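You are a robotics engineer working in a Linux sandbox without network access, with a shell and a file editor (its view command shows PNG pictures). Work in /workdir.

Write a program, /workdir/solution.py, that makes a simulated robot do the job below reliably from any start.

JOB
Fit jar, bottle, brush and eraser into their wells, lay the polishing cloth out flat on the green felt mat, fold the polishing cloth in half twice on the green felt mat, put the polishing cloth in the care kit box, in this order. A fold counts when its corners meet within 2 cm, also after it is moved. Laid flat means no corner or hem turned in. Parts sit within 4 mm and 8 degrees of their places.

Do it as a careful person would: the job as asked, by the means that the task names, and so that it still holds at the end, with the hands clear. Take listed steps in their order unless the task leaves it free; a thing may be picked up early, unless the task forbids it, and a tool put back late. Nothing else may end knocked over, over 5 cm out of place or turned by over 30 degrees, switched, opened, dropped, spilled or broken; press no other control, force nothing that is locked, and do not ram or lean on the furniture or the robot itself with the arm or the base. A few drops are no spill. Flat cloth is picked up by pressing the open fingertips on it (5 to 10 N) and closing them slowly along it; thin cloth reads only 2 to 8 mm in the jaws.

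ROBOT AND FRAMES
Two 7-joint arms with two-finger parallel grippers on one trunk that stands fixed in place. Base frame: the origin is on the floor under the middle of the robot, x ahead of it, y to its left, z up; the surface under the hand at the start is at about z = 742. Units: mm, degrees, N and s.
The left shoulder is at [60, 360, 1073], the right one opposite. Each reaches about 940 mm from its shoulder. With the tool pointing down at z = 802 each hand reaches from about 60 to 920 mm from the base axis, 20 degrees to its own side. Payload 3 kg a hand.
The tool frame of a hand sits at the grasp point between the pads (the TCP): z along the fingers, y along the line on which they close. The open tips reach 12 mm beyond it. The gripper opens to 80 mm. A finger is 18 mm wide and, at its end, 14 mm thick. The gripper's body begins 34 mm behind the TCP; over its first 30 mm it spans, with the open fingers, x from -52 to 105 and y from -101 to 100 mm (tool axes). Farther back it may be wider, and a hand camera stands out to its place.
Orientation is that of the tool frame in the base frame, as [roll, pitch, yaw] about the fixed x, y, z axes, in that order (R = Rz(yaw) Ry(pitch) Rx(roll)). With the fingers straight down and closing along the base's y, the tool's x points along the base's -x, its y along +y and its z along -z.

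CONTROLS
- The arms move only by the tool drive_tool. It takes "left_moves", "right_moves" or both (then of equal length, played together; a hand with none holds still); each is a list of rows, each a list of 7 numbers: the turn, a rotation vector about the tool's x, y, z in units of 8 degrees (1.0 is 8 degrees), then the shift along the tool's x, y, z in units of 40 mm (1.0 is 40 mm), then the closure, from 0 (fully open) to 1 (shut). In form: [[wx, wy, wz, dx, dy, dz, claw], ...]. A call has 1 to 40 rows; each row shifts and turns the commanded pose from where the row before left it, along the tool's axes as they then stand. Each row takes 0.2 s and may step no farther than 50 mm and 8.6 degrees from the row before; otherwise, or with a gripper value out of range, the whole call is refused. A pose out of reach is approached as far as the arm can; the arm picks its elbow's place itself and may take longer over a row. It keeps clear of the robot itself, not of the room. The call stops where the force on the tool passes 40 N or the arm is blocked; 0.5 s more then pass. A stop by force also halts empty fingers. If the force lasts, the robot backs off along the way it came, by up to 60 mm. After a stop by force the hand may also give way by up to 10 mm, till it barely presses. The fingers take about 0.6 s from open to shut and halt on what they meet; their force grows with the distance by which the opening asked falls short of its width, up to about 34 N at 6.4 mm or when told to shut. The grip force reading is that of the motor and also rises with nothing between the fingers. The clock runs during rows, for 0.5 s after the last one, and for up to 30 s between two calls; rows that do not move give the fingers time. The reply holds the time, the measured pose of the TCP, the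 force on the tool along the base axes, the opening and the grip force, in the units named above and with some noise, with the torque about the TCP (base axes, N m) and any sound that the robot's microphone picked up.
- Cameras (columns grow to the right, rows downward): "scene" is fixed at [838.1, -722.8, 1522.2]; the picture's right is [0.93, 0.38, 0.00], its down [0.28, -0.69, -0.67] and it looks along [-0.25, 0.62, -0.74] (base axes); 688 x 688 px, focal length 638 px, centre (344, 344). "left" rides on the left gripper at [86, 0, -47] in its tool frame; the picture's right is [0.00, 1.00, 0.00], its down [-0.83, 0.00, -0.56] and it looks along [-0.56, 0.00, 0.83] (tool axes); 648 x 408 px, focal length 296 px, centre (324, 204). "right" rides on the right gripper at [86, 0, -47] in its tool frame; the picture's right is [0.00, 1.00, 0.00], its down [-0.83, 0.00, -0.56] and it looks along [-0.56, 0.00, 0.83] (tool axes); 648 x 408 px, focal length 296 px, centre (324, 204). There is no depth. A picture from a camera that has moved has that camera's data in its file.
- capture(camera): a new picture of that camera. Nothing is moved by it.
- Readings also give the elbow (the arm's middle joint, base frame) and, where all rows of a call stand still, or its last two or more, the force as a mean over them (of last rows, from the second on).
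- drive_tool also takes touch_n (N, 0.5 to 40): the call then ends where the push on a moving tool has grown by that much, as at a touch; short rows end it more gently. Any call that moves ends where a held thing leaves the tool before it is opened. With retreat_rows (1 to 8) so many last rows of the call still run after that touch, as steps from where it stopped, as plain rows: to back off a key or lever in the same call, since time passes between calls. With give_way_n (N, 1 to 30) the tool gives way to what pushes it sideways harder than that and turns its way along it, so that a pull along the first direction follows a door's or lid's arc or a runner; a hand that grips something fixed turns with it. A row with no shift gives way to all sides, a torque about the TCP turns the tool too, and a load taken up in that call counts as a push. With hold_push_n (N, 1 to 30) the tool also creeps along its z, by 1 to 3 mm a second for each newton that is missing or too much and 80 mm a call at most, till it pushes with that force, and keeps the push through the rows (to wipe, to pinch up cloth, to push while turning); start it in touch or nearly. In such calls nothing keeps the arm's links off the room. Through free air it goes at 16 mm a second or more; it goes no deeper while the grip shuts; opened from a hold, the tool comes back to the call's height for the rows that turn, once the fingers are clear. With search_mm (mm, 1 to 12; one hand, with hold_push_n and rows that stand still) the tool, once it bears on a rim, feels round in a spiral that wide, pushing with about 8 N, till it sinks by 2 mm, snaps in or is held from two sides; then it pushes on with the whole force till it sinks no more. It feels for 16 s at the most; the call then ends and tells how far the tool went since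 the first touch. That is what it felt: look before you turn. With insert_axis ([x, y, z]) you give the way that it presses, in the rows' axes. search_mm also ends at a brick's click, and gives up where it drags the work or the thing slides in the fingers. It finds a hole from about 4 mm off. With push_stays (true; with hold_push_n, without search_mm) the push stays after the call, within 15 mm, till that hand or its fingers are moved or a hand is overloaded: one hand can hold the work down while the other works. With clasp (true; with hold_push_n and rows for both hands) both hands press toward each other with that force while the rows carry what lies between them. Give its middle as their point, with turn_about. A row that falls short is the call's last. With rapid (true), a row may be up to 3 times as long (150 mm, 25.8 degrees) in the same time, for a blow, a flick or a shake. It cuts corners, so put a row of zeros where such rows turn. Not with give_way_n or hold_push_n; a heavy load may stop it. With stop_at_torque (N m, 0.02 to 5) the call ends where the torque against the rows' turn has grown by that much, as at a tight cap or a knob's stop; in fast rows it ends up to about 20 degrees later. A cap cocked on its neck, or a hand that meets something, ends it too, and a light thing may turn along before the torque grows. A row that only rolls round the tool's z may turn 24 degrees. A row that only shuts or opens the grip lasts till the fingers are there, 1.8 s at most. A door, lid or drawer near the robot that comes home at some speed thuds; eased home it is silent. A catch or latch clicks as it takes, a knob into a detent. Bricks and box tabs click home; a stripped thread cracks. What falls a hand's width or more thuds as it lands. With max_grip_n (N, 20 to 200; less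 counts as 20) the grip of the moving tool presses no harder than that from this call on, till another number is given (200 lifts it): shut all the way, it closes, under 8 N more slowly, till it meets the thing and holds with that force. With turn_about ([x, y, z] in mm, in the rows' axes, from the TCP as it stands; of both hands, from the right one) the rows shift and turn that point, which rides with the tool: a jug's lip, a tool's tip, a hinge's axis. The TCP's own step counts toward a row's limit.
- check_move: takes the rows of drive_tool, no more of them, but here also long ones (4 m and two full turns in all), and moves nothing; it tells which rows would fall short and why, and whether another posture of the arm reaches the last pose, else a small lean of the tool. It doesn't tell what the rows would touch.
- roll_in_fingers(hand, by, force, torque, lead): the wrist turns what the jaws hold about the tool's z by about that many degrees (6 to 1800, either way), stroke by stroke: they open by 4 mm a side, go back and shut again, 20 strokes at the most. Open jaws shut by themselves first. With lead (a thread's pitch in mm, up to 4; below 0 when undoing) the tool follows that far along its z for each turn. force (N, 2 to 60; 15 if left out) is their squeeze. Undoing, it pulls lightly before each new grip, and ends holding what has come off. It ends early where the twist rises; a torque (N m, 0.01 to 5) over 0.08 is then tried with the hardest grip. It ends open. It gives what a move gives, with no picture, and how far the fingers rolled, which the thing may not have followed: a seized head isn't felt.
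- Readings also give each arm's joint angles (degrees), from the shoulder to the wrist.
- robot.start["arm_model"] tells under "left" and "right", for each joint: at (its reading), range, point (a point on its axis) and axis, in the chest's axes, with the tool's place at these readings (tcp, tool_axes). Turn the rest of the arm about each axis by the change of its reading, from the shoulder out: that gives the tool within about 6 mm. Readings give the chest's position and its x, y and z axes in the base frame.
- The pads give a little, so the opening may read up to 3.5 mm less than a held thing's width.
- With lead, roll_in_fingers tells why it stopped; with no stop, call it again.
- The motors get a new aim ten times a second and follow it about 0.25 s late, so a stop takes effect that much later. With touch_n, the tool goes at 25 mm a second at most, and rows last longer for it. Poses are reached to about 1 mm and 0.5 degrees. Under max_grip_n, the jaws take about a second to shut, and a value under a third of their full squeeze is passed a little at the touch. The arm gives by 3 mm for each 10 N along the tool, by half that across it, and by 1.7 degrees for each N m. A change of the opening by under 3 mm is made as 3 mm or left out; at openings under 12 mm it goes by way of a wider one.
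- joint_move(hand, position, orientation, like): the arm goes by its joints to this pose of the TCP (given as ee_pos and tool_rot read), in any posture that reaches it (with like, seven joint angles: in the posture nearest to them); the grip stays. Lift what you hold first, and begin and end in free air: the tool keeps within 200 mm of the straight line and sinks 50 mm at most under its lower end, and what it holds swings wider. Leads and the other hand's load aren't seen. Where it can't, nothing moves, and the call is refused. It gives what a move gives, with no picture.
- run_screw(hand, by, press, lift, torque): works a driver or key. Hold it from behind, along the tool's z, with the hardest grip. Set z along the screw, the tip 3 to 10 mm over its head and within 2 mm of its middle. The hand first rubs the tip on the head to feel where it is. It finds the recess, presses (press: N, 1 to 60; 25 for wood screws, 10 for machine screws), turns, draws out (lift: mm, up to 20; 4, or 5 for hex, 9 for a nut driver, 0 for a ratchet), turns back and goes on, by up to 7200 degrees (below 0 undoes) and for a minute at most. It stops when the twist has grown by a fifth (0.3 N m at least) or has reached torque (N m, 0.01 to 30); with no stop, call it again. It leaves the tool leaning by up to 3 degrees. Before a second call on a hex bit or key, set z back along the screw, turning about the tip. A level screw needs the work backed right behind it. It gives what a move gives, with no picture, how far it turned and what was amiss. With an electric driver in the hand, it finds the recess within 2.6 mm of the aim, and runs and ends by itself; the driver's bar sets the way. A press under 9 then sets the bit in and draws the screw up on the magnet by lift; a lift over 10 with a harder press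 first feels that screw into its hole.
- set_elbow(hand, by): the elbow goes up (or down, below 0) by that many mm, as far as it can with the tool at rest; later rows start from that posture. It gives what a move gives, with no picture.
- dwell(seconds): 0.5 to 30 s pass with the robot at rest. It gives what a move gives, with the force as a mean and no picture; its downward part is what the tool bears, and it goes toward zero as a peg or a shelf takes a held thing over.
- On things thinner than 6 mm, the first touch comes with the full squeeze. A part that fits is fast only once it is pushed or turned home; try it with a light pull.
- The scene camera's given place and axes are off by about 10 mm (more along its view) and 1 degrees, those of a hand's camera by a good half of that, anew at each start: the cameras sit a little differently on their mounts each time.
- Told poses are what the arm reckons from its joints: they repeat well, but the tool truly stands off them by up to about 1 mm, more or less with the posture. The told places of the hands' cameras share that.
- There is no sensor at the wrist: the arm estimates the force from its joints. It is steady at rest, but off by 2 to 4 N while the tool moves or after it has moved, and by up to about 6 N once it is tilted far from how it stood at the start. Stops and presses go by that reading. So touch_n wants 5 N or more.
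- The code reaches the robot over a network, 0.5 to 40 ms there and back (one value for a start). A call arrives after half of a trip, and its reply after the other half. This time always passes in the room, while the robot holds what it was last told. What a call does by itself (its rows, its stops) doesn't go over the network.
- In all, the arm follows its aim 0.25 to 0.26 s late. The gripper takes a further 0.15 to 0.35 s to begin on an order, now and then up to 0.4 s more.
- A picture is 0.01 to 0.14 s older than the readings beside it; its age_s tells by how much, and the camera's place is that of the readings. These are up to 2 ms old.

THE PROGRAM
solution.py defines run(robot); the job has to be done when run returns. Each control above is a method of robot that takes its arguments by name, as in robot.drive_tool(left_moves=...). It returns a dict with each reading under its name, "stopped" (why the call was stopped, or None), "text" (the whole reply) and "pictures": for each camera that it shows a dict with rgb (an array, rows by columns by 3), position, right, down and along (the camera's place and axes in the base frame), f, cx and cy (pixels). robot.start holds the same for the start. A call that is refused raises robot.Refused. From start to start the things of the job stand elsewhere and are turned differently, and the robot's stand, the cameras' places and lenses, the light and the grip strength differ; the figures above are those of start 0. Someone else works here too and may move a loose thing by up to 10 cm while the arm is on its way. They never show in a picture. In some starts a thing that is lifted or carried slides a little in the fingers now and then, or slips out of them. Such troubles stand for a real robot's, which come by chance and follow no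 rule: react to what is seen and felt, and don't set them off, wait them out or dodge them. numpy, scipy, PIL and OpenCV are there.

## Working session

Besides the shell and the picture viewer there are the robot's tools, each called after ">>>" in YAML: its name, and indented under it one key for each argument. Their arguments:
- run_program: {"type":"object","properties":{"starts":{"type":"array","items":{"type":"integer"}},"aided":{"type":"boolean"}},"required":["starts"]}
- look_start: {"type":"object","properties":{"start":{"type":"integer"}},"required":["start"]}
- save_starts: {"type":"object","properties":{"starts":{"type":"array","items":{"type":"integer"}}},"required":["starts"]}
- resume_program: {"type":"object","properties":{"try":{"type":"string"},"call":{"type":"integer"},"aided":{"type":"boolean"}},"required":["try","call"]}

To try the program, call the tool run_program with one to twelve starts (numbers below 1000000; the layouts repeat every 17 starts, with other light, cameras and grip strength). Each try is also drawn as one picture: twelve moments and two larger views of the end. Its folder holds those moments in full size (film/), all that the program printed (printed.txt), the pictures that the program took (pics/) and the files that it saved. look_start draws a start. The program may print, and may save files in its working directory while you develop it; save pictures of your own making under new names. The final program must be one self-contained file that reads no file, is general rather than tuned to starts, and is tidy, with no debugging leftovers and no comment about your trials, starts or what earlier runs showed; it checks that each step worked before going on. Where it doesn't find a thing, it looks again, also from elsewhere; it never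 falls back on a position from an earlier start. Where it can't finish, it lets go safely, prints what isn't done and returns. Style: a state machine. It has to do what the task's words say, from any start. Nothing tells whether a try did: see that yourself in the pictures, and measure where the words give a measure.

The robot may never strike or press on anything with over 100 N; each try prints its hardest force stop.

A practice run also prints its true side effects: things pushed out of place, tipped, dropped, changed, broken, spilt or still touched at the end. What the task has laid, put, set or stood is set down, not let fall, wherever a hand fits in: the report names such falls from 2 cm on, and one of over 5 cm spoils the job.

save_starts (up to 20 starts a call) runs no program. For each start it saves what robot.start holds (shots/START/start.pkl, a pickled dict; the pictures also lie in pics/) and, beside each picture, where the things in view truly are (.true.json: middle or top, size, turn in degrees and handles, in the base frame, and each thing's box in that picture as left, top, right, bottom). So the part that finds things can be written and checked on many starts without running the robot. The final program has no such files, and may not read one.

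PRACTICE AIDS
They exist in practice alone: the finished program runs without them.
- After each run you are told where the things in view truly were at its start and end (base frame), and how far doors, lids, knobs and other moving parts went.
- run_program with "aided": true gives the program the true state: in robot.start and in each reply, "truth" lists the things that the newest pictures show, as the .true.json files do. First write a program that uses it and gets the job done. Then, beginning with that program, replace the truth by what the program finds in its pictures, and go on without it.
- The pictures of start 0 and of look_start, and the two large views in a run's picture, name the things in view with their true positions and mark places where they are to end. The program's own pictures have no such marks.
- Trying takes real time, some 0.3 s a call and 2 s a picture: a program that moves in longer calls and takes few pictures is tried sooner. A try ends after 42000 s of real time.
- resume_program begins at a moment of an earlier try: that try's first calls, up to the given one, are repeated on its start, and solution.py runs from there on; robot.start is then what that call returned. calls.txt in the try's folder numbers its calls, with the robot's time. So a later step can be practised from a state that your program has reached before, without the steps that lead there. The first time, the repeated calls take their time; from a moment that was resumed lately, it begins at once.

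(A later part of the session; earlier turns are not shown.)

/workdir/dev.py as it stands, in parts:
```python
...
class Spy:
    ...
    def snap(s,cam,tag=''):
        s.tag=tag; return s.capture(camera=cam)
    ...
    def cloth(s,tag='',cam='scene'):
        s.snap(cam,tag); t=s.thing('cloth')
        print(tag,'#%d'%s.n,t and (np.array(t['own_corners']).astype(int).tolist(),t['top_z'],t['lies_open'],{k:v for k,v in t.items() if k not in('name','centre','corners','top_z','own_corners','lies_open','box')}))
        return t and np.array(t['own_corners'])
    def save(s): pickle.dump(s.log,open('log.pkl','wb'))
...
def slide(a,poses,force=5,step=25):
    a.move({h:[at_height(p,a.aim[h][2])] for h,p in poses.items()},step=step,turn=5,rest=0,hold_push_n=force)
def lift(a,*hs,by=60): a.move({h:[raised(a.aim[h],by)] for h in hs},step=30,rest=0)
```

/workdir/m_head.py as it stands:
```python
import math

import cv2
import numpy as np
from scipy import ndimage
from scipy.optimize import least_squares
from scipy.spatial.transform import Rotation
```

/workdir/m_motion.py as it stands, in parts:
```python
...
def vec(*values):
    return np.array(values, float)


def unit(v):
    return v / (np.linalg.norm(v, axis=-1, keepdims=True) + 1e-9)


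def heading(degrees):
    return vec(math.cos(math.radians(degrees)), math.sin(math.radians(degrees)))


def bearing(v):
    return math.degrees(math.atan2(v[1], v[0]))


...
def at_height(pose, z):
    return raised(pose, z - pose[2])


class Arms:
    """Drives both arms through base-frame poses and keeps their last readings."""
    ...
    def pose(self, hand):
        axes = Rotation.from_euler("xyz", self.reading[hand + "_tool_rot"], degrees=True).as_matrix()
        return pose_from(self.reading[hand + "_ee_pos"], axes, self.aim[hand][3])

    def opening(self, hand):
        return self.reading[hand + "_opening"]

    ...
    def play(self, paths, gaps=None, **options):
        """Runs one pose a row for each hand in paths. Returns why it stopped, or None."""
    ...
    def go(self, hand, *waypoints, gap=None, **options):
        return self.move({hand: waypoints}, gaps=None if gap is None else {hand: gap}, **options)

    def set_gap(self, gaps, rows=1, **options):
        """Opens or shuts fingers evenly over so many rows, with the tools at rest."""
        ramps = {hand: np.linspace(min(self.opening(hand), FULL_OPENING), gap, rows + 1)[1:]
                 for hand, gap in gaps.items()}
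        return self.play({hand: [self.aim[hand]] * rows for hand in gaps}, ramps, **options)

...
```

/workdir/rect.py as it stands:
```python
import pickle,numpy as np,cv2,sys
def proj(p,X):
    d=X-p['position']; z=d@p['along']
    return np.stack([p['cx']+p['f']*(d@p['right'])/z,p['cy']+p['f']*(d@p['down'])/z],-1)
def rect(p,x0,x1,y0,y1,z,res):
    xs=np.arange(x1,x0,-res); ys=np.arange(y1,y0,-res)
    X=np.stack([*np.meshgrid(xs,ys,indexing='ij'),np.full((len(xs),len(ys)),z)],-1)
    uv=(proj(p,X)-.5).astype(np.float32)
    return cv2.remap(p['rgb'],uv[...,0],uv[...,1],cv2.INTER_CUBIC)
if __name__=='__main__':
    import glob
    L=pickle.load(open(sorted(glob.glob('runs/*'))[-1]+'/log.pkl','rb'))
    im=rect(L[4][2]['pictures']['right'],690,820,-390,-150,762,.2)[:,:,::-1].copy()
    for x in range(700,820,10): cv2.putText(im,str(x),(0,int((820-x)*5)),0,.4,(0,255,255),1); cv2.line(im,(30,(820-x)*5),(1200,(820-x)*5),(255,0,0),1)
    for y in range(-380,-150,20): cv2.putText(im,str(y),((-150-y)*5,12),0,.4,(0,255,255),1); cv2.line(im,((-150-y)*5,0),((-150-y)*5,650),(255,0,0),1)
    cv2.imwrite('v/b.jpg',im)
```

View /workdir/v/a.jpg

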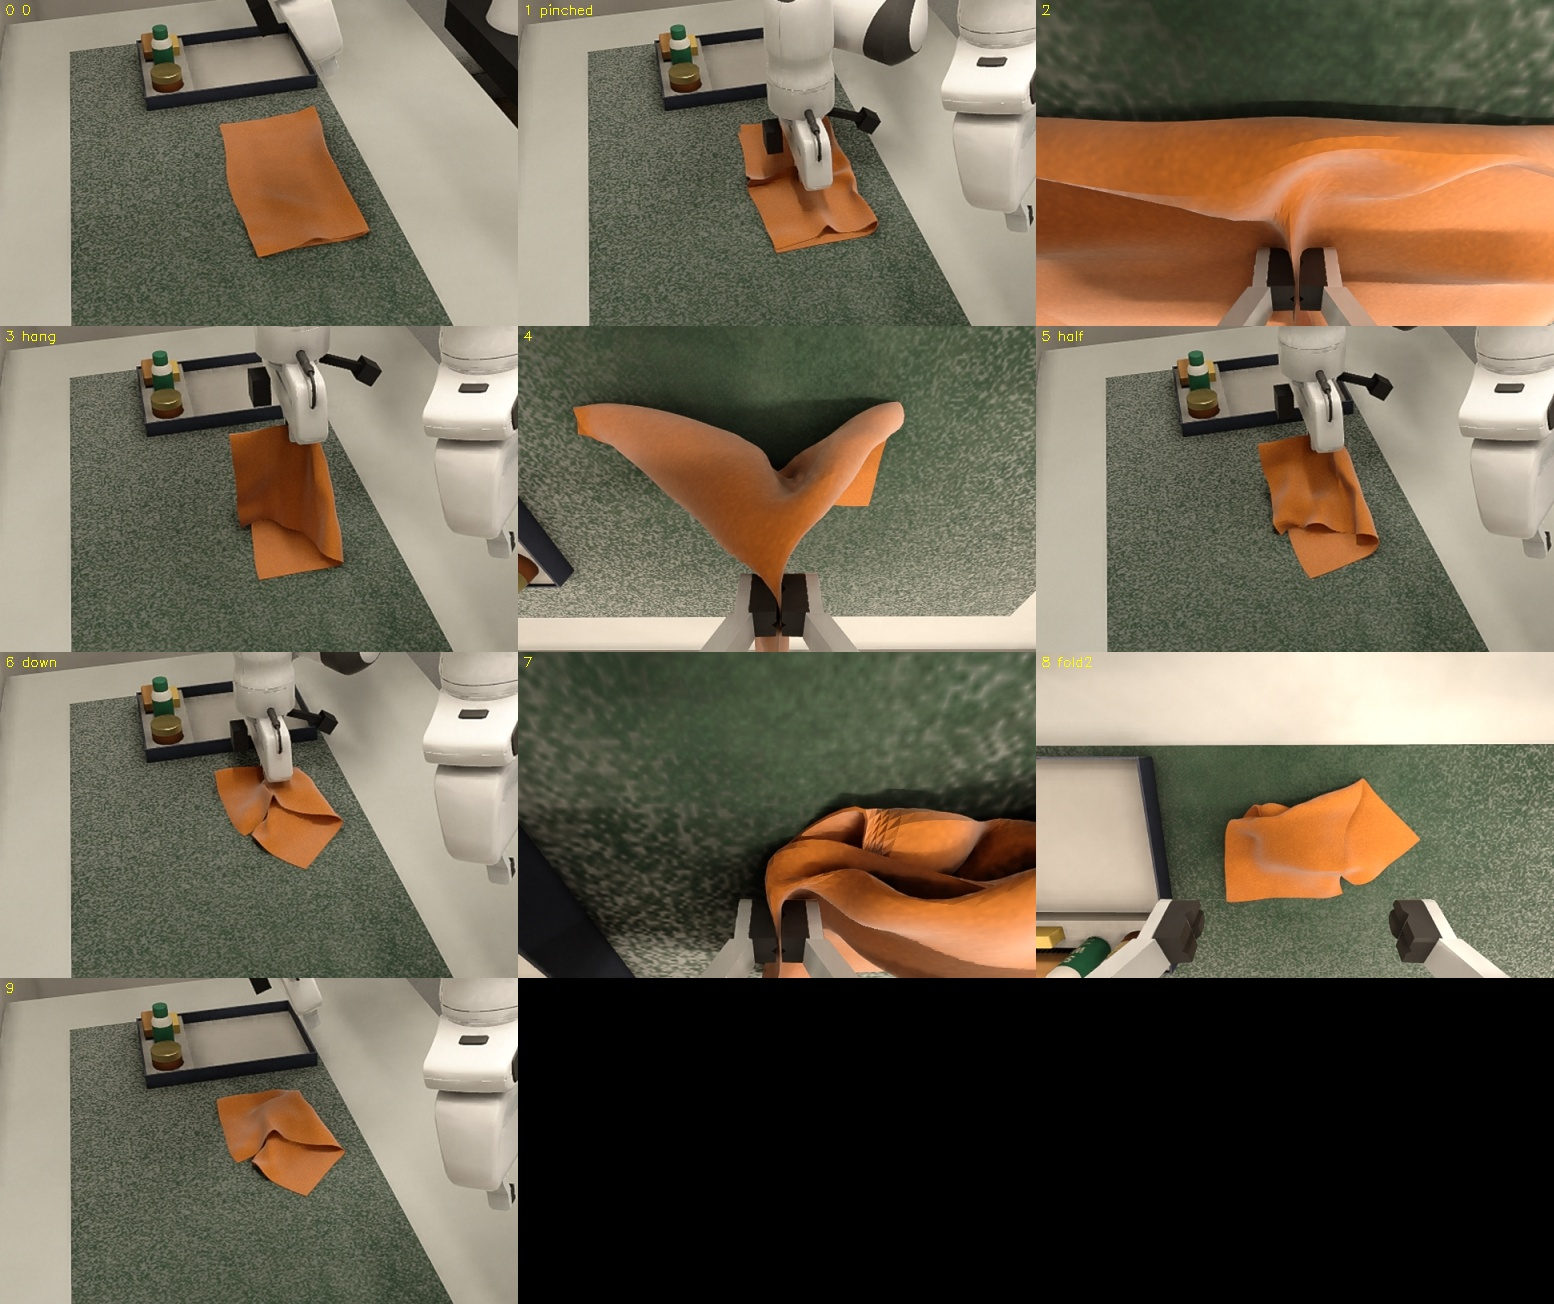

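```bash
cd /workdir; cat > solution.py <<'E'
exec(open('/workdir/dev.py').read())
def run(robot):
    r=Spy(robot); a=Arms(r)
    try:
        C=r.cloth('0')[:,:2]
        L=(C[0]+C[3])/2; R=(C[1]+C[2])/2; u=unit(L-R); d=vec(-u[1],u[0]); yaw=bearing(u)-90
        h='right'
        P=vec(*((L+R)/2+d*72),0,yaw,0,0)
        a.go(h,at_height(P,800),gap=80)
        a.go(h,at_height(P,760),step=15)
        a.play({h:[a.aim[h]]*4},hold_push_n=10)
        for g0,g1 in[(80,60),(60,40),(40,20),(20,0)]:
            a.play({h:[a.aim[h]]*5},{h:np.linspace(g0,g1,6)[1:]},hold_push_n=10); r.cloth(str(g1),h)
        a.set_gap({h:0}); print(a.opening(h))
        a.go(h,at_height(P,830),step=25); r.cloth('up'); r.snap(h)
        a.go(h,at_height(P,900),step=25); r.cloth('up'); r.snap(h)
    finally: r.save()
E
```

```text
(no output)
```

>>> resume_program:
  try: "015_start10"
  call: 177
  aided: true

```text
start 10: the program ran to its end; ended at 274 s after 19 calls; force stops 0; side effects: care cloth is still touched; picture: runs/016_start10/film.png
truly, at the start (base frame, mm): shoe cream jar middle [737.0, -102.0, 763.0], turned 55.0 degrees; sole wash bottle middle [649.0, -152.0, 788.0], turned -33.0 degrees; polish brush middle [583.0, -143.0, 760.0], turned -86.0 degrees; suede eraser middle [587.0, -61.0, 758.0], turned -165.0 degrees; polishing cloth middle [727.0, 243.0, 753.0], its own corners [[623.0, 332.0, 744.0], [550.0, 220.0, 743.0], [834.0, 187.0, 743.0], [899.0, 280.0, 749.0]], 39% lying open; green felt mat top [710.0, -15.0, 742.0], turned 90.0 degrees; care kit box top [616.0, -320.0, 746.0], turned -90.0 degrees; care kit box middle [655.0, -320.0, 755.0], turned -90.0 degrees
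truly, at the end (base frame, mm): shoe cream jar middle [758.0, -256.0, 771.0], turned 28.0 degrees; sole wash bottle middle [757.0, -312.0, 796.0], turned -44.0 degrees; polish brush middle [775.0, -378.0, 768.0], turned -90.0 degrees; suede eraser middle [734.0, -379.0, 766.0], turned -90.0 degrees; polishing cloth middle [622.0, 11.0, 833.0], its own corners [[681.0, 41.0, 743.0], [687.0, -5.0, 769.0], [688.0, -12.0, 774.0], [692.0, 24.0, 766.0]], 12% lying open; green felt mat top [710.0, -15.0, 742.0], turned 90.0 degrees; care kit box top [616.0, -321.0, 746.0], turned -90.0 degrees; care kit box middle [655.0, -321.0, 755.0], turned -90.0 degrees; sale header middle [780.0, 560.0, 781.0], turned -90.0 degrees
0 #1 ([[690, 158, 743], [688, -147, 745], [692, -142, 746], [692, 164, 745]], 763.0, 0.51, {})
60 #6 ([[691, 151, 743], [690, -136, 745], [693, -131, 746], [693, 157, 745]], 766.0, 0.49, {})
40 #8 ([[693, 141, 743], [690, -125, 745], [694, -121, 745], [695, 146, 745]], 776.0, 0.44, {})
20 #10 ([[693, 138, 743], [691, -117, 745], [694, -113, 745], [692, 138, 745]], 778.0, 0.43, {})
0 #12 ([[690, 143, 743], [690, -109, 745], [694, -104, 745], [687, 133, 745]], 780.0, 0.41, {})
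3.2
up #15 ([[693, 118, 743], [693, -62, 744], [696, -58, 745], [699, 89, 743]], 851.0, 0.3, {})
up #18 ([[681, 41, 743], [687, -4, 769], [688, -10, 774], [692, 23, 766]], 921.0, 0.12, {})
```

```bash
cd /workdir; python3 vw.py - 3 0.8; cat $(ls -d runs/* | tail -1)/trace.txt | cut -c1-260
```

```text
#1 pic 0 scene 0
#2 t=259.2 real 2 n=4   | r [618.7, 8.1, 800.5] [179.9, 0.1, 179.6] F[0.8, -0.3, -1.3] o79.8 g0
#3 t=260.5 real 3 n=4   | r [618.2, 8.7, 760.1] [179.9, 0.1, 179.6] F[2.0, -0.7, 0.1] o79.8 g0
#4 t=261.8 real 9 n=4 {'hold_push_n': 10}  | r [619.7, 9.5, 756.2] [-180.0, 0.2, 179.6] F[-1.1, -2.1, 11.1] o79.8 g0
#5 t=264.8 real 24 n=5 {'hold_push_n': 10}  | r [620.0, 9.8, 756.3] [179.9, 0.0, 179.7] F[1.3, -0.9, 10.3] o58.2 g1
#6 pic 1 right 60
#7 t=266.4 real 12 n=5 {'hold_push_n': 10}  | r [620.0, 10.0, 756.3] [179.9, 0.3, 179.7] F[-0.1, -2.1, 11.5] o38.4 g2
#8 pic 2 right 40
#9 t=268.3 real 20 n=5 {'hold_push_n': 10}  | r [620.7, 8.8, 756.3] [179.8, 0.1, 179.9] F[0.6, -3.5, 11.4] o19.4 g4
#10 pic 3 right 20
#11 t=270.1 real 20 n=5 {'hold_push_n': 10}  | r [620.7, 8.8, 756.4] [179.6, 0.0, 179.7] F[1.7, -3.6, 8.8] o3.2 g26
#12 pic 4 right 0
#13 t=270.8 real 7 n=1   | r [620.7, 8.8, 756.4] [179.6, 0.0, 179.7] F[1.6, -3.4, 9.0] o3.2 g26
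#14 t=272.4 real 15 n=5   | r [616.6, 8.7, 827.5] [-180.0, 0.0, 179.6] F[1.9, -1.3, -1.4] o3.2 g27
#15 pic 5 scene up
#16 pic 6 right 
#17 t=273.8 real 17 n=4   | r [616.2, 8.7, 897.4] [180.0, 0.1, 179.7] F[1.6, -0.8, -0.9] o3.2 g26
#18 pic 7 scene up
#19 pic 8 right 
```

View /workdir/v/a.jpg

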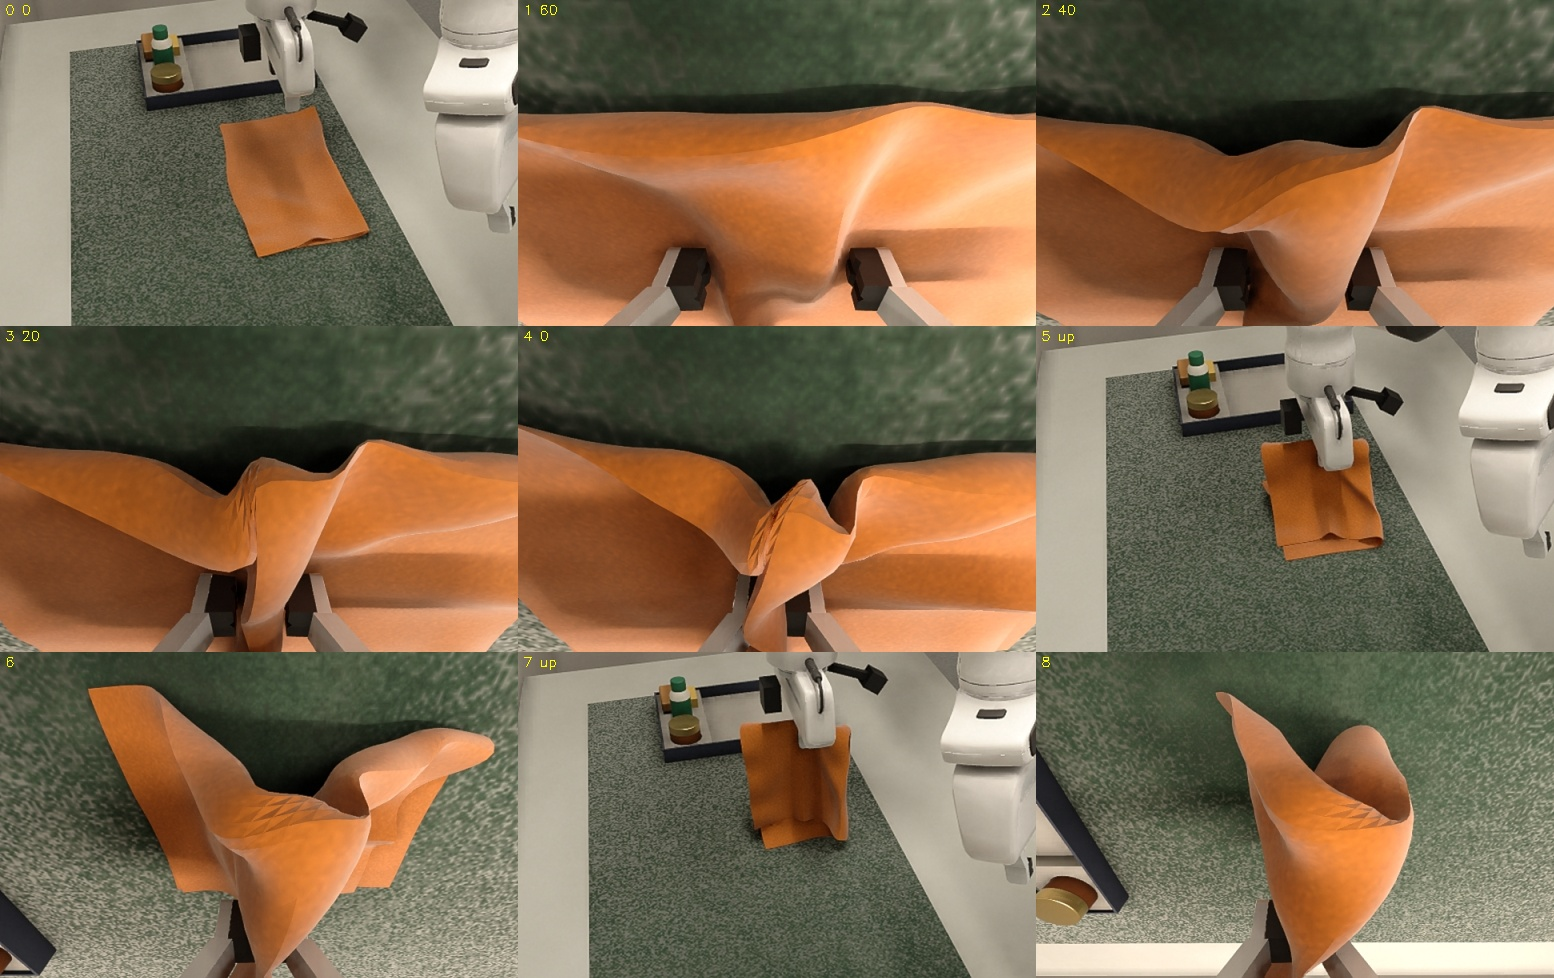

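```bash
cd /workdir; cat >> dev.py <<'E'
def sides(C): return [round(float(np.linalg.norm(C[i]-C[(i+1)%4])),1) for i in range(4)]
def spread(C): return [round(float(np.linalg.norm(C[i]-C[j])),1) for i,j in((0,1),(1,2),(2,3),(3,0),(0,2),(1,3))]
def gather(a,h,P,shift,gap=44,force=10,rows=10,low=760,grip=200):
    """P: pose at touch; shift: xy travel of the TCP while closing"""
    a.go(h,at_height(P,800),gap=gap,rest=0)
    a.go(h,at_height(P,low),step=15,rest=0)
    a.play({h:[a.aim[h]]*4},hold_push_n=force)
    P=at_height(P,a.aim[h][2])
    a.play({h:list(np.linspace(P,P+vec(*shift,0,0,0,0),rows+1)[1:])},{h:np.linspace(gap,0,rows+1)[1:]},hold_push_n=force,max_grip_n=grip)
    a.set_gap({h:0}); print('gather',a.opening(h),a.pose(h).round(1))
E
cat > solution.py <<'E'
exec(open('/workdir/dev.py').read())
def run(robot):
    r=Spy(robot); a=Arms(r)
    try:
        C=r.cloth('0')[:,:2]
        L=(C[0]+C[3])/2; R=(C[1]+C[2])/2; u=unit(L-R); d=vec(-u[1],u[0]); yaw=bearing(u)-90
        h='right'; gap=44; lap=10
        P=vec(*(R+d*55+u*(gap/2+lap)),0,yaw,0,0)
        gather(a,h,P,u*gap/2,gap); r.cloth('pinched'); r.snap(h)
        if a.opening(h)<.5: return
        O=R+d*55; n=np.linalg.norm(L-R)
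        def one(*pts,**k): a.go(h,*[vec(*(O+u*s),z,*P[3:]) for s,z in pts],**k)
        one((70,800),(110,840),(150,850),step=20,rest=0); r.cloth('up'); r.snap(h)
        one((200,830),step=20,rest=0); r.cloth('half')
        one((n-gap-lap-8,790),(n-gap-lap-4,768),step=15,rest=0); r.cloth('down'); r.snap(h)
        a.set_gap({h:30},rows=3); r.cloth('open',h); lift(a,h,by=50)
        a.go(h,vec(580,50,950,0,-20,0),gap=80); print(spread(r.cloth('fold2',h))); r.snap('scene')
    finally: r.save()
E
```

```text
(no output)
```

>>> resume_program:
  try: "015_start10"
  call: 177
  aided: true

```text
start 10: the program ran to its end; ended at 275 s after 22 calls; force stops 0; side effects: none; picture: runs/017_start10/film.png
truly, at the start (base frame, mm): shoe cream jar middle [737.0, -102.0, 763.0], turned 55.0 degrees; sole wash bottle middle [649.0, -152.0, 788.0], turned -33.0 degrees; polish brush middle [583.0, -143.0, 760.0], turned -86.0 degrees; suede eraser middle [587.0, -61.0, 758.0], turned -165.0 degrees; polishing cloth middle [727.0, 243.0, 753.0], its own corners [[623.0, 332.0, 744.0], [550.0, 220.0, 743.0], [834.0, 187.0, 743.0], [899.0, 280.0, 749.0]], 39% lying open; green felt mat top [710.0, -15.0, 742.0], turned 90.0 degrees; care kit box top [616.0, -320.0, 746.0], turned -90.0 degrees; care kit box middle [655.0, -320.0, 755.0], turned -90.0 degrees
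truly, at the end (base frame, mm): shoe cream jar middle [758.0, -256.0, 771.0], turned 28.0 degrees; sole wash bottle middle [757.0, -312.0, 796.0], turned -44.0 degrees; polish brush middle [775.0, -378.0, 768.0], turned -90.0 degrees; suede eraser middle [734.0, -379.0, 766.0], turned -90.0 degrees; polishing cloth middle [628.0, 56.0, 751.0], its own corners [[690.0, 155.0, 743.0], [689.0, -96.0, 758.0], [692.0, 124.0, 756.0], [692.0, 159.0, 746.0]], 33% lying open; green felt mat top [710.0, -15.0, 742.0], turned 90.0 degrees; care kit box top [616.0, -321.0, 746.0], turned -90.0 degrees; sale header middle [780.0, 560.0, 781.0], turned -90.0 degrees; care kit box middle [655.0, -321.0, 755.0], turned -90.0 degrees
0 #1 ([[690, 158, 743], [688, -147, 745], [692, -142, 746], [692, 164, 745]], 763.0, 0.51, {})
gather 2.8 [ 6.363e+02 -9.170e+01  7.567e+02 -0.000e+00 -1.000e-01  3.000e-01]
pinched #7 ([[690, 156, 743], [684, -125, 747], [681, -112, 754], [692, 160, 746]], 764.0, 0.46, {})
up #10 ([[690, 156, 743], [693, -122, 747], [676, -15, 843], [692, 160, 746]], 850.0, 0.4, {})
half #13 ([[690, 156, 743], [691, -121, 753], [679, 37, 817], [692, 160, 745]], 830.0, 0.38, {})
down #15 ([[690, 155, 743], [691, -95, 757], [681, 92, 760], [692, 159, 746]], 785.0, 0.33, {})
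open #18 ([[690, 155, 743], [689, -96, 758], [692, 119, 758], [692, 159, 746]], 783.0, 0.33, {})
fold2 #21 ([[690, 155, 743], [689, -96, 758], [692, 124, 756], [692, 159, 746]], 784.0, 0.33, {})
[251.4, 220.0, 36.4, 5.4, 33.7, 255.3]
```

```bash
cd /workdir; python3 vw.py - 3 0.8; cat $(ls -d runs/* | tail -1)/trace.txt | cut -c1-260
```

```text
#1 pic 0 scene 0
#2 t=259.1 real 3 n=4   | r [635.5, -112.2, 799.4] [179.8, 0.0, 179.7] F[1.2, -0.4, -0.2] o43.8 g0
#3 t=260.3 real 4 n=3   | r [634.8, -112.0, 759.7] [179.8, 0.0, 179.7] F[1.9, -0.5, 0.3] o43.8 g0
#4 t=261.6 real 11 n=4 {'hold_push_n': 10}  | r [635.9, -111.7, 756.7] [-179.9, 0.2, 179.6] F[-0.9, -2.2, 9.1] o43.8 g1
#5 t=264.1 real 21 n=10 {'hold_push_n': 10, 'max_grip_n': 200}  | r [636.3, -91.7, 756.7] [179.7, -0.1, 180.0] F[0.8, -6.2, 10.7] o2.8 g15
#6 t=264.8 real 7 n=1   | r [636.3, -91.7, 756.7] [179.7, -0.1, 180.0] F[0.8, -6.2, 10.6] o2.8 g15
#7 pic 1 scene pinched
#8 pic 2 right 
#9 t=267.2 real 22 n=9   | r [633.7, 6.7, 847.3] [179.8, -0.1, 180.0] F[1.8, -1.2, 0.7] o2.6 g14
#10 pic 3 scene up
#11 pic 4 right 
#12 t=268.4 real 8 n=3   | r [634.3, 56.1, 827.3] [179.9, -0.1, 180.0] F[0.8, -1.5, -1.1] o2.6 g14
#13 pic 5 scene half
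#14 t=270.2 real 19 n=6   | r [634.0, 105.7, 768.9] [179.6, 0.1, 180.0] F[1.9, 0.8, 6.1] o2.6 g15
#15 pic 6 scene down
#16 pic 7 right 
#17 t=272.5 real 15 n=3   | r [634.1, 106.0, 769.6] [179.6, 0.1, 180.0] F[1.5, -1.2, -0.2] o29.6 g0
#18 pic 8 right open
#19 t=273.6 real 9 n=2   | r [634.2, 103.8, 815.5] [-180.0, 0.0, 180.0] F[1.8, -0.7, -0.6] o29.6 g0
#20 t=275.2 real 3 n=5   | r [578.9, 50.6, 947.4] [179.8, -19.9, -180.0] F[2.5, -1.5, -0.5] o80.0 g0
#21 pic 9 right fold2
#22 pic 10 scene 
```

View /workdir/v/a.jpg

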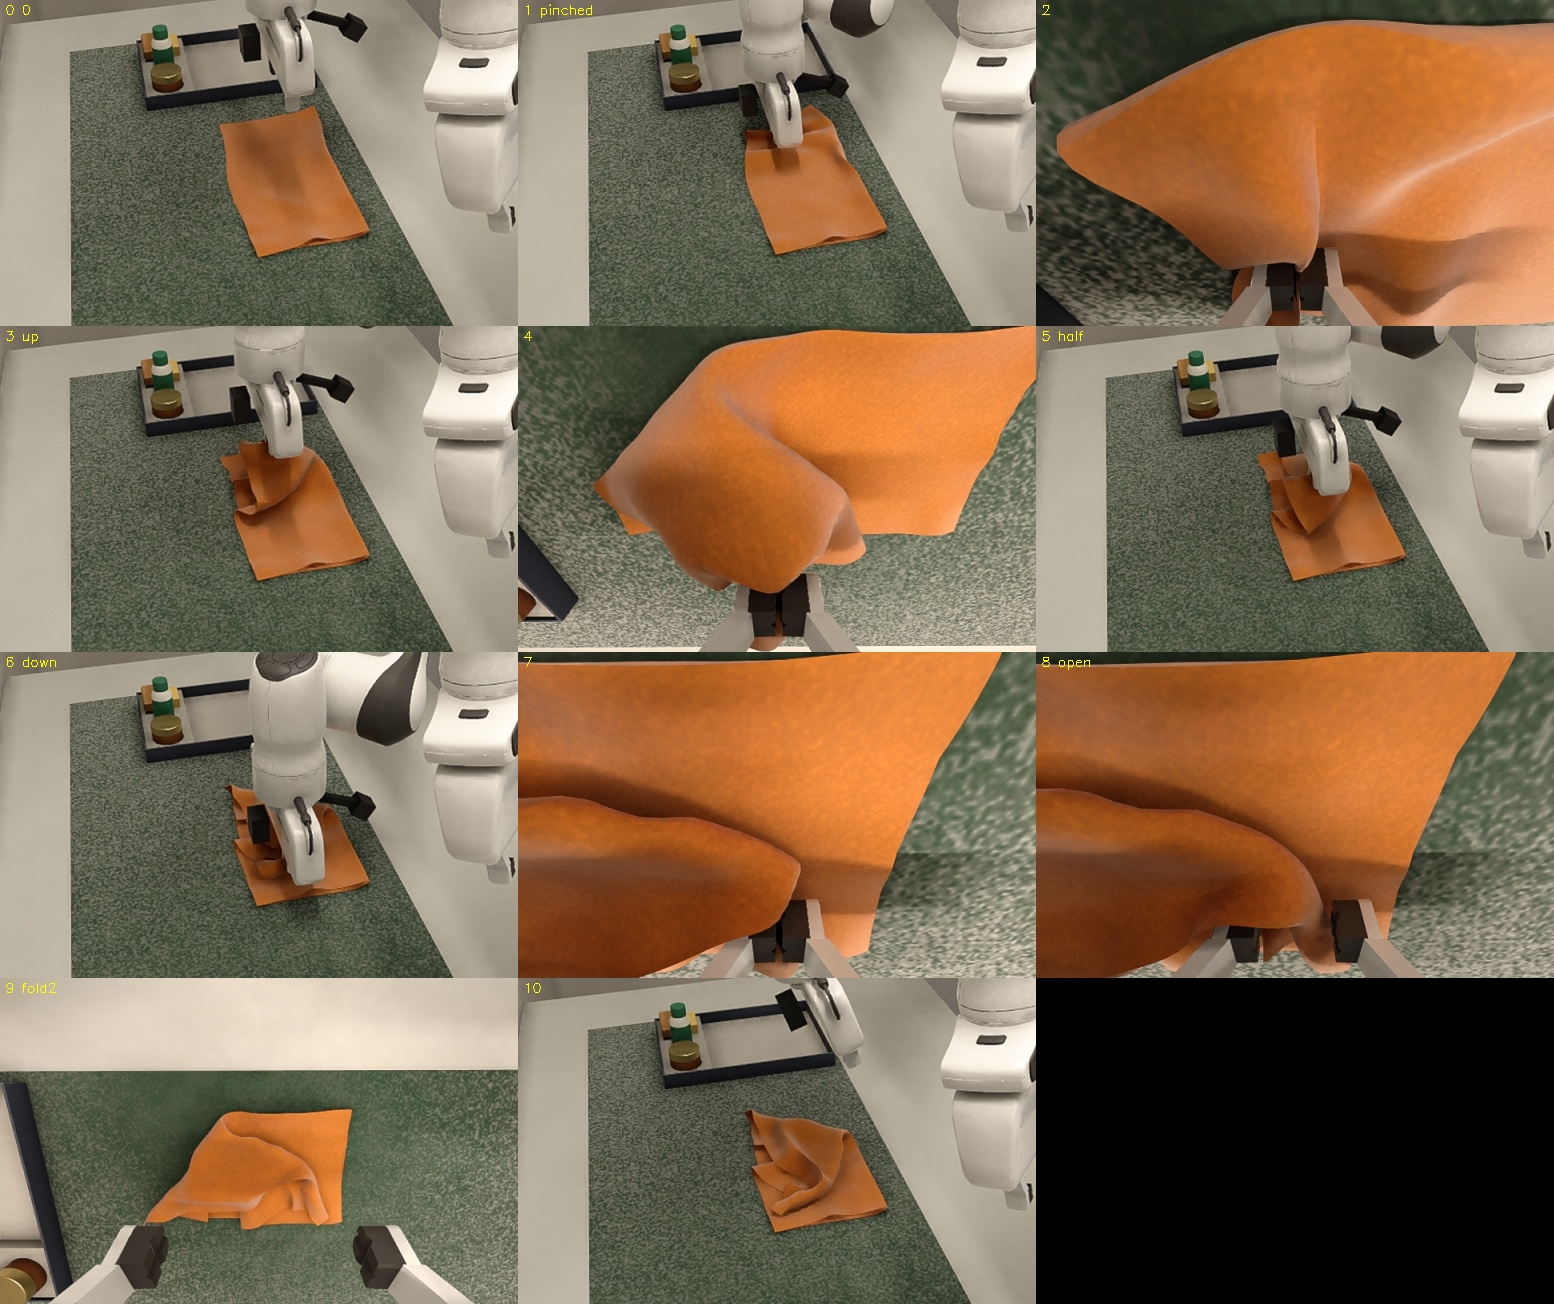

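```bash
cd /workdir; cat > solution.py <<'E'
exec(open('/workdir/dev.py').read())
def run(robot):
    r=Spy(robot); a=Arms(r)
    try:
        C=r.cloth('0')[:,:2]
        L=(C[0]+C[3])/2; R=(C[1]+C[2])/2; u=unit(L-R); d=vec(-u[1],u[0]); yaw=bearing(u)-90
        h='right'
        P=vec(*((L+R)/2+d*45),0,yaw,0,0)
        a.go(h,at_height(P,800),gap=80)
        a.go(h,at_height(P,760),step=15)
        for F in (3,6,10,20):
            a.play({h:[a.aim[h]]*4},hold_push_n=F); r.cloth(f'F{F}',h)
            slide(a,{h:P+vec(*d*20,0,0,0,0)},F,step=5); r.cloth('out',h)
            slide(a,{h:P},F,step=5); r.cloth('back',h)
        for g0,g1 in[(80,60),(60,40),(40,20),(20,0)]:
            a.play({h:[a.aim[h]]*5},{h:np.linspace(g0,g1,6)[1:]},hold_push_n=20); r.cloth(str(g1),h)
        a.set_gap({h:0}); print(a.opening(h))
    finally: r.save()
E
```

```text
(no output)
```

>>> resume_program:
  try: "015_start10"
  call: 177
  aided: true

```text
start 10: the program ran to its end; ended at 286 s after 36 calls; force stops 0; side effects: care cloth is still touched; picture: runs/018_start10/film.png
truly, at the start (base frame, mm): shoe cream jar middle [737.0, -102.0, 763.0], turned 55.0 degrees; sole wash bottle middle [649.0, -152.0, 788.0], turned -33.0 degrees; polish brush middle [583.0, -143.0, 760.0], turned -86.0 degrees; suede eraser middle [587.0, -61.0, 758.0], turned -165.0 degrees; polishing cloth middle [727.0, 243.0, 753.0], its own corners [[623.0, 332.0, 744.0], [550.0, 220.0, 743.0], [834.0, 187.0, 743.0], [899.0, 280.0, 749.0]], 39% lying open; green felt mat top [710.0, -15.0, 742.0], turned 90.0 degrees; care kit box top [616.0, -320.0, 746.0], turned -90.0 degrees; care kit box middle [655.0, -320.0, 755.0], turned -90.0 degrees
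truly, at the end (base frame, mm): shoe cream jar middle [758.0, -256.0, 771.0], turned 28.0 degrees; sole wash bottle middle [757.0, -312.0, 796.0], turned -44.0 degrees; polish brush middle [775.0, -378.0, 768.0], turned -90.0 degrees; suede eraser middle [734.0, -379.0, 766.0], turned -90.0 degrees; polishing cloth middle [624.0, 10.0, 749.0], its own corners [[698.0, 120.0, 743.0], [689.0, -108.0, 745.0], [692.0, -103.0, 745.0], [701.0, 125.0, 745.0]], 39% lying open; green felt mat top [710.0, -15.0, 742.0], turned 90.0 degrees; care kit box middle [655.0, -321.0, 755.0], turned -90.0 degrees; sale header middle [780.0, 560.0, 781.0], turned -90.0 degrees
0 #1 ([[690, 158, 743], [688, -147, 745], [692, -142, 746], [692, 164, 745]], 763.0, 0.51, {})
F3 #5 ([[690, 158, 743], [688, -147, 745], [692, -142, 746], [692, 164, 745]], 763.0, 0.51, {})
out #7 ([[674, 156, 743], [674, -146, 745], [677, -141, 746], [676, 162, 745]], 762.0, 0.52, {})
back #9 ([[685, 159, 743], [686, -147, 745], [689, -142, 746], [687, 165, 745]], 763.0, 0.52, {})
F6 #11 ([[686, 158, 743], [686, -147, 745], [689, -142, 746], [688, 165, 745]], 763.0, 0.52, {})
out #13 ([[674, 156, 743], [675, -146, 745], [677, -141, 746], [676, 162, 744]], 762.0, 0.52, {})
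back #15 ([[685, 158, 743], [685, -147, 745], [688, -142, 746], [687, 165, 745]], 763.0, 0.52, {})
F10 #17 ([[685, 158, 743], [686, -147, 745], [689, -142, 745], [688, 165, 745]], 763.0, 0.52, {})
out #19 ([[675, 156, 743], [676, -146, 745], [678, -141, 746], [678, 162, 745]], 762.0, 0.52, {})
back #21 ([[685, 159, 743], [685, -146, 745], [688, -142, 746], [687, 165, 745]], 763.0, 0.52, {})
F20 #23 ([[685, 159, 743], [685, -146, 745], [688, -142, 745], [687, 165, 745]], 763.0, 0.52, {})
out #25 ([[678, 156, 743], [678, -146, 745], [681, -141, 746], [681, 162, 745]], 763.0, 0.51, {})
back #27 ([[682, 159, 743], [681, -146, 745], [684, -142, 745], [685, 165, 745]], 763.0, 0.51, {})
60 #29 ([[688, 148, 743], [688, -134, 745], [690, -130, 746], [691, 153, 745]], 768.0, 0.49, {})
40 #31 ([[692, 137, 743], [689, -124, 745], [692, -120, 746], [695, 142, 745]], 784.0, 0.45, {})
20 #33 ([[695, 128, 743], [691, -112, 745], [694, -108, 745], [698, 133, 745]], 794.0, 0.41, {})
0 #35 ([[698, 120, 743], [689, -108, 745], [692, -103, 745], [701, 125, 745]], 797.0, 0.39, {})
4.0
```

```bash
cd /workdir; python3 vw.py - 4 0.6; cat $(ls -d runs/* | tail -1)/trace.txt | grep -v pic | cut -c1-260
```

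```text
#2 t=259.3 real 4 n=4   | r [646.0, 8.2, 800.1] [179.9, 0.1, 179.6] F[0.4, 0.1, -1.2] o79.8 g0
#3 t=260.6 real 7 n=4   | r [645.2, 9.2, 760.2] [179.9, 0.1, 179.6] F[1.9, -0.2, 0.0] o79.8 g0
#4 t=261.9 real 10 n=4 {'hold_push_n': 3}  | r [645.6, 9.3, 756.6] [179.9, 0.2, 179.6] F[1.4, 0.7, 2.1] o79.8 g0
#6 t=263.5 real 14 n=5 {'hold_push_n': 3}  | r [626.6, 7.6, 756.5] [179.9, -0.1, -179.9] F[3.7, -1.2, 2.4] o79.8 g0
#8 t=264.9 real 12 n=4 {'hold_push_n': 3}  | r [643.3, 8.9, 756.5] [179.9, -0.3, -179.9] F[0.0, -2.1, 4.2] o79.8 g0
#10 t=266.2 real 14 n=4 {'hold_push_n': 6}  | r [644.3, 9.3, 756.5] [179.9, -0.2, 179.6] F[-0.5, -3.3, 5.7] o80.0 g0
#12 t=267.6 real 11 n=4 {'hold_push_n': 6}  | r [627.1, 8.2, 756.4] [179.9, 0.3, 179.9] F[3.6, -1.1, 6.1] o79.8 g0
#14 t=268.9 real 11 n=4 {'hold_push_n': 6}  | r [643.4, 9.3, 756.4] [179.9, 0.1, 179.9] F[-2.4, -1.6, 7.7] o79.8 g0
#16 t=270.3 real 11 n=4 {'hold_push_n': 10}  | r [643.7, 9.3, 756.3] [179.9, 0.2, 179.9] F[-3.4, -1.8, 11.2] o79.8 g0
#18 t=271.6 real 15 n=4 {'hold_push_n': 10}  | r [628.6, 8.0, 756.2] [-180.0, 0.1, 179.8] F[5.8, -0.9, 9.3] o79.8 g0
#20 t=273.0 real 11 n=4 {'hold_push_n': 10}  | r [642.7, 9.6, 756.5] [-180.0, -0.3, 180.0] F[-1.3, -1.2, 9.4] o79.8 g0
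#22 t=274.3 real 13 n=4 {'hold_push_n': 20}  | r [643.0, 9.8, 756.2] [-180.0, 0.0, 180.0] F[-5.1, -3.6, 21.4] o79.8 g0
#24 t=275.7 real 12 n=4 {'hold_push_n': 20}  | r [631.3, 8.0, 756.1] [180.0, 0.6, 179.9] F[9.2, 1.1, 20.4] o79.8 g0
#26 t=276.8 real 10 n=3 {'hold_push_n': 20}  | r [639.2, 9.9, 756.1] [-180.0, -0.4, 179.6] F[-6.0, -2.0, 20.8] o79.8 g0
#28 t=278.8 real 21 n=5 {'hold_push_n': 20}  | r [641.4, 9.9, 756.3] [-180.0, -0.3, 179.6] F[-1.3, -1.1, 19.3] o58.2 g3
#30 t=280.9 real 21 n=5 {'hold_push_n': 20} stopped in row 5 (right hand): the held thing left the tool; the commanded pose is now the measured one | r [642.5, 9.0, 756.7] [-180.0, -0.5, 179.5] F[1.4, -0.1, 2.8] o37.6 g0
#32 t=282.7 real 16 n=5 {'hold_push_n': 20}  | r [644.4, 10.8, 756.5] [179.7, -0.1, 179.3] F[-0.2, -1.0, 20.0] o18.8 g6
#34 t=285.0 real 28 n=5 {'hold_push_n': 20}  | r [645.2, 10.9, 756.3] [179.7, -0.3, 179.3] F[-1.3, -1.5, 19.8] o4.0 g42
#36 t=285.8 real 8 n=1   | r [645.2, 10.9, 756.3] [179.7, -0.3, 179.3] F[-1.3, -1.5, 19.8] o4.0 g43
```

View /workdir/v/a.jpg

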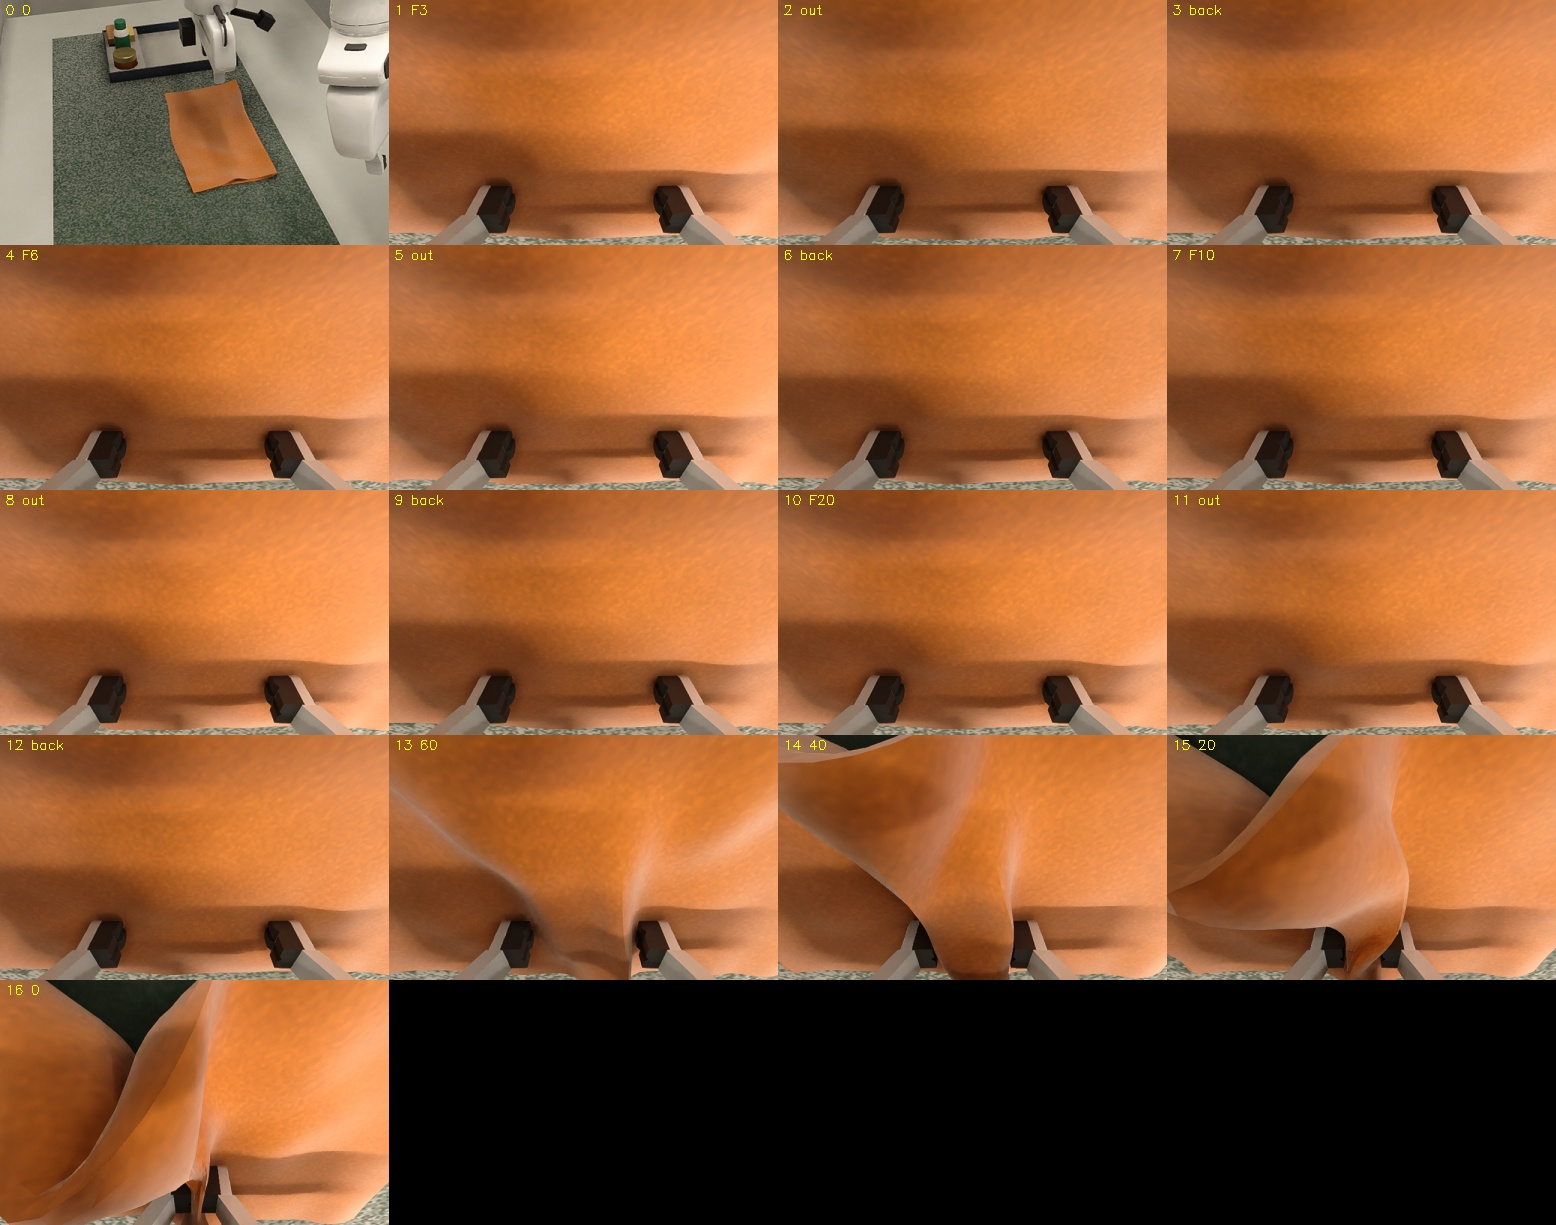

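```bash
cd /workdir; tail -2 runs/018_start10/calls.txt; cat > solution.py <<'E'
exec(open('/workdir/dev.py').read())
def run(robot):
    r=Spy(robot); a=Arms(r)
    try:
        h='right'; P=a.pose(h); u=heading(P[3]+90); a.gap[h]=0
        def one(*pts,**k): a.go(h,*[vec(*(P[:2]-u*s),z,*P[3:]) for s,z in pts],**k)
        one((0,820),(-30,880),step=20,rest=2); r.cloth('hang'); r.snap(h)
        one((-10,860),(30,815),step=15,rest=0); r.cloth('half')
        one((65,780),(85,765),step=15,rest=0); r.cloth('down'); r.snap(h)
        a.set_gap({h:40},rows=4); r.cloth('open',h); a.go(h,a.aim[h]+vec(*-u*15,50,0,0,0),step=20)
        a.go(h,vec(580,-20,950,0,-20,0),gap=80); print(spread(r.cloth('fold2',h))); r.snap('scene')
    finally: r.save()
E
```

```text
212 285.1 s capture
213 285.8 s drive_tool
```

>>> resume_program:
  try: "018_start10"
  call: 213
  aided: true

```text
start 10: the program ran to its end; ended at 299 s after 14 calls; force stops 0; side effects: none; picture: runs/019_start10/film.png
truly, at the start (base frame, mm): shoe cream jar middle [737.0, -102.0, 763.0], turned 55.0 degrees; sole wash bottle middle [649.0, -152.0, 788.0], turned -33.0 degrees; polish brush middle [583.0, -143.0, 760.0], turned -86.0 degrees; suede eraser middle [587.0, -61.0, 758.0], turned -165.0 degrees; polishing cloth middle [727.0, 243.0, 753.0], its own corners [[623.0, 332.0, 744.0], [550.0, 220.0, 743.0], [834.0, 187.0, 743.0], [899.0, 280.0, 749.0]], 39% lying open; green felt mat top [710.0, -15.0, 742.0], turned 90.0 degrees; care kit box top [616.0, -320.0, 746.0], turned -90.0 degrees; care kit box middle [655.0, -320.0, 755.0], turned -90.0 degrees
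truly, at the end (base frame, mm): shoe cream jar middle [758.0, -256.0, 771.0], turned 28.0 degrees; sole wash bottle middle [757.0, -312.0, 796.0], turned -44.0 degrees; polish brush middle [775.0, -378.0, 768.0], turned -90.0 degrees; suede eraser middle [734.0, -379.0, 766.0], turned -90.0 degrees; polishing cloth middle [621.0, -27.0, 752.0], its own corners [[705.0, 41.0, 743.0], [659.0, 3.0, 743.0], [678.0, 0.0, 743.0], [703.0, 45.0, 743.0]], 27% lying open; green felt mat top [710.0, -15.0, 742.0], turned 90.0 degrees; care kit box top [616.0, -321.0, 746.0], turned -90.0 degrees; care kit box middle [655.0, -321.0, 755.0], turned -90.0 degrees; sale header middle [780.0, 560.0, 781.0], turned -90.0 degrees
hang #2 ([[701, 31, 750], [661, 1, 743], [682, -4, 747], [703, 41, 748]], 897.0, 0.13, {})
half #5 ([[696, 23, 743], [661, 2, 743], [682, -3, 743], [704, 63, 743]], 831.0, 0.21, {})
down #7 ([[708, 20, 743], [660, -2, 743], [681, -11, 743], [708, 24, 743]], 785.0, 0.24, {})
open #10 ([[705, 40, 743], [659, 4, 743], [678, 0, 743], [703, 44, 743]], 777.0, 0.26, {})
fold2 #13 ([[705, 41, 743], [659, 3, 743], [678, 0, 743], [703, 45, 743]], 776.0, 0.27, {})
[59.7, 19.2, 51.5, 4.5, 49.1, 60.8]
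```

```bash
cd /workdir; python3 vw.py - 3 0.8; cat $(ls -d runs/* | tail -1)/trace.txt | grep -v pic | cut -c1-260
```

```text
#1 t=288.3 real 34 n=10   | r [643.2, 39.6, 868.4] [179.8, -0.7, 179.2] F[1.0, -0.5, -0.2] o4.0 g43
#4 t=290.3 real 21 n=7   | r [642.0, -20.1, 803.8] [179.8, -0.7, 179.2] F[1.9, -1.2, 0.0] o4.0 g43
#6 t=292.1 real 24 n=6   | r [642.1, -73.8, 759.2] [179.3, -0.4, 179.3] F[2.6, 2.5, 9.4] o4.2 g43
#9 t=296.3 real 54 n=4   | r [643.0, -73.4, 761.9] [179.2, -0.4, 179.2] F[1.7, -1.4, -0.3] o40.2 g0
#11 t=297.7 real 13 n=4   | r [641.2, -90.4, 804.3] [179.7, -0.5, 179.2] F[1.4, -0.6, -0.8] o40.2 g0
#12 t=299.2 real 4 n=5   | r [577.7, -21.0, 939.7] [-179.6, -20.3, 180.0] F[1.5, -1.2, 0.4] o80.0 g0
```

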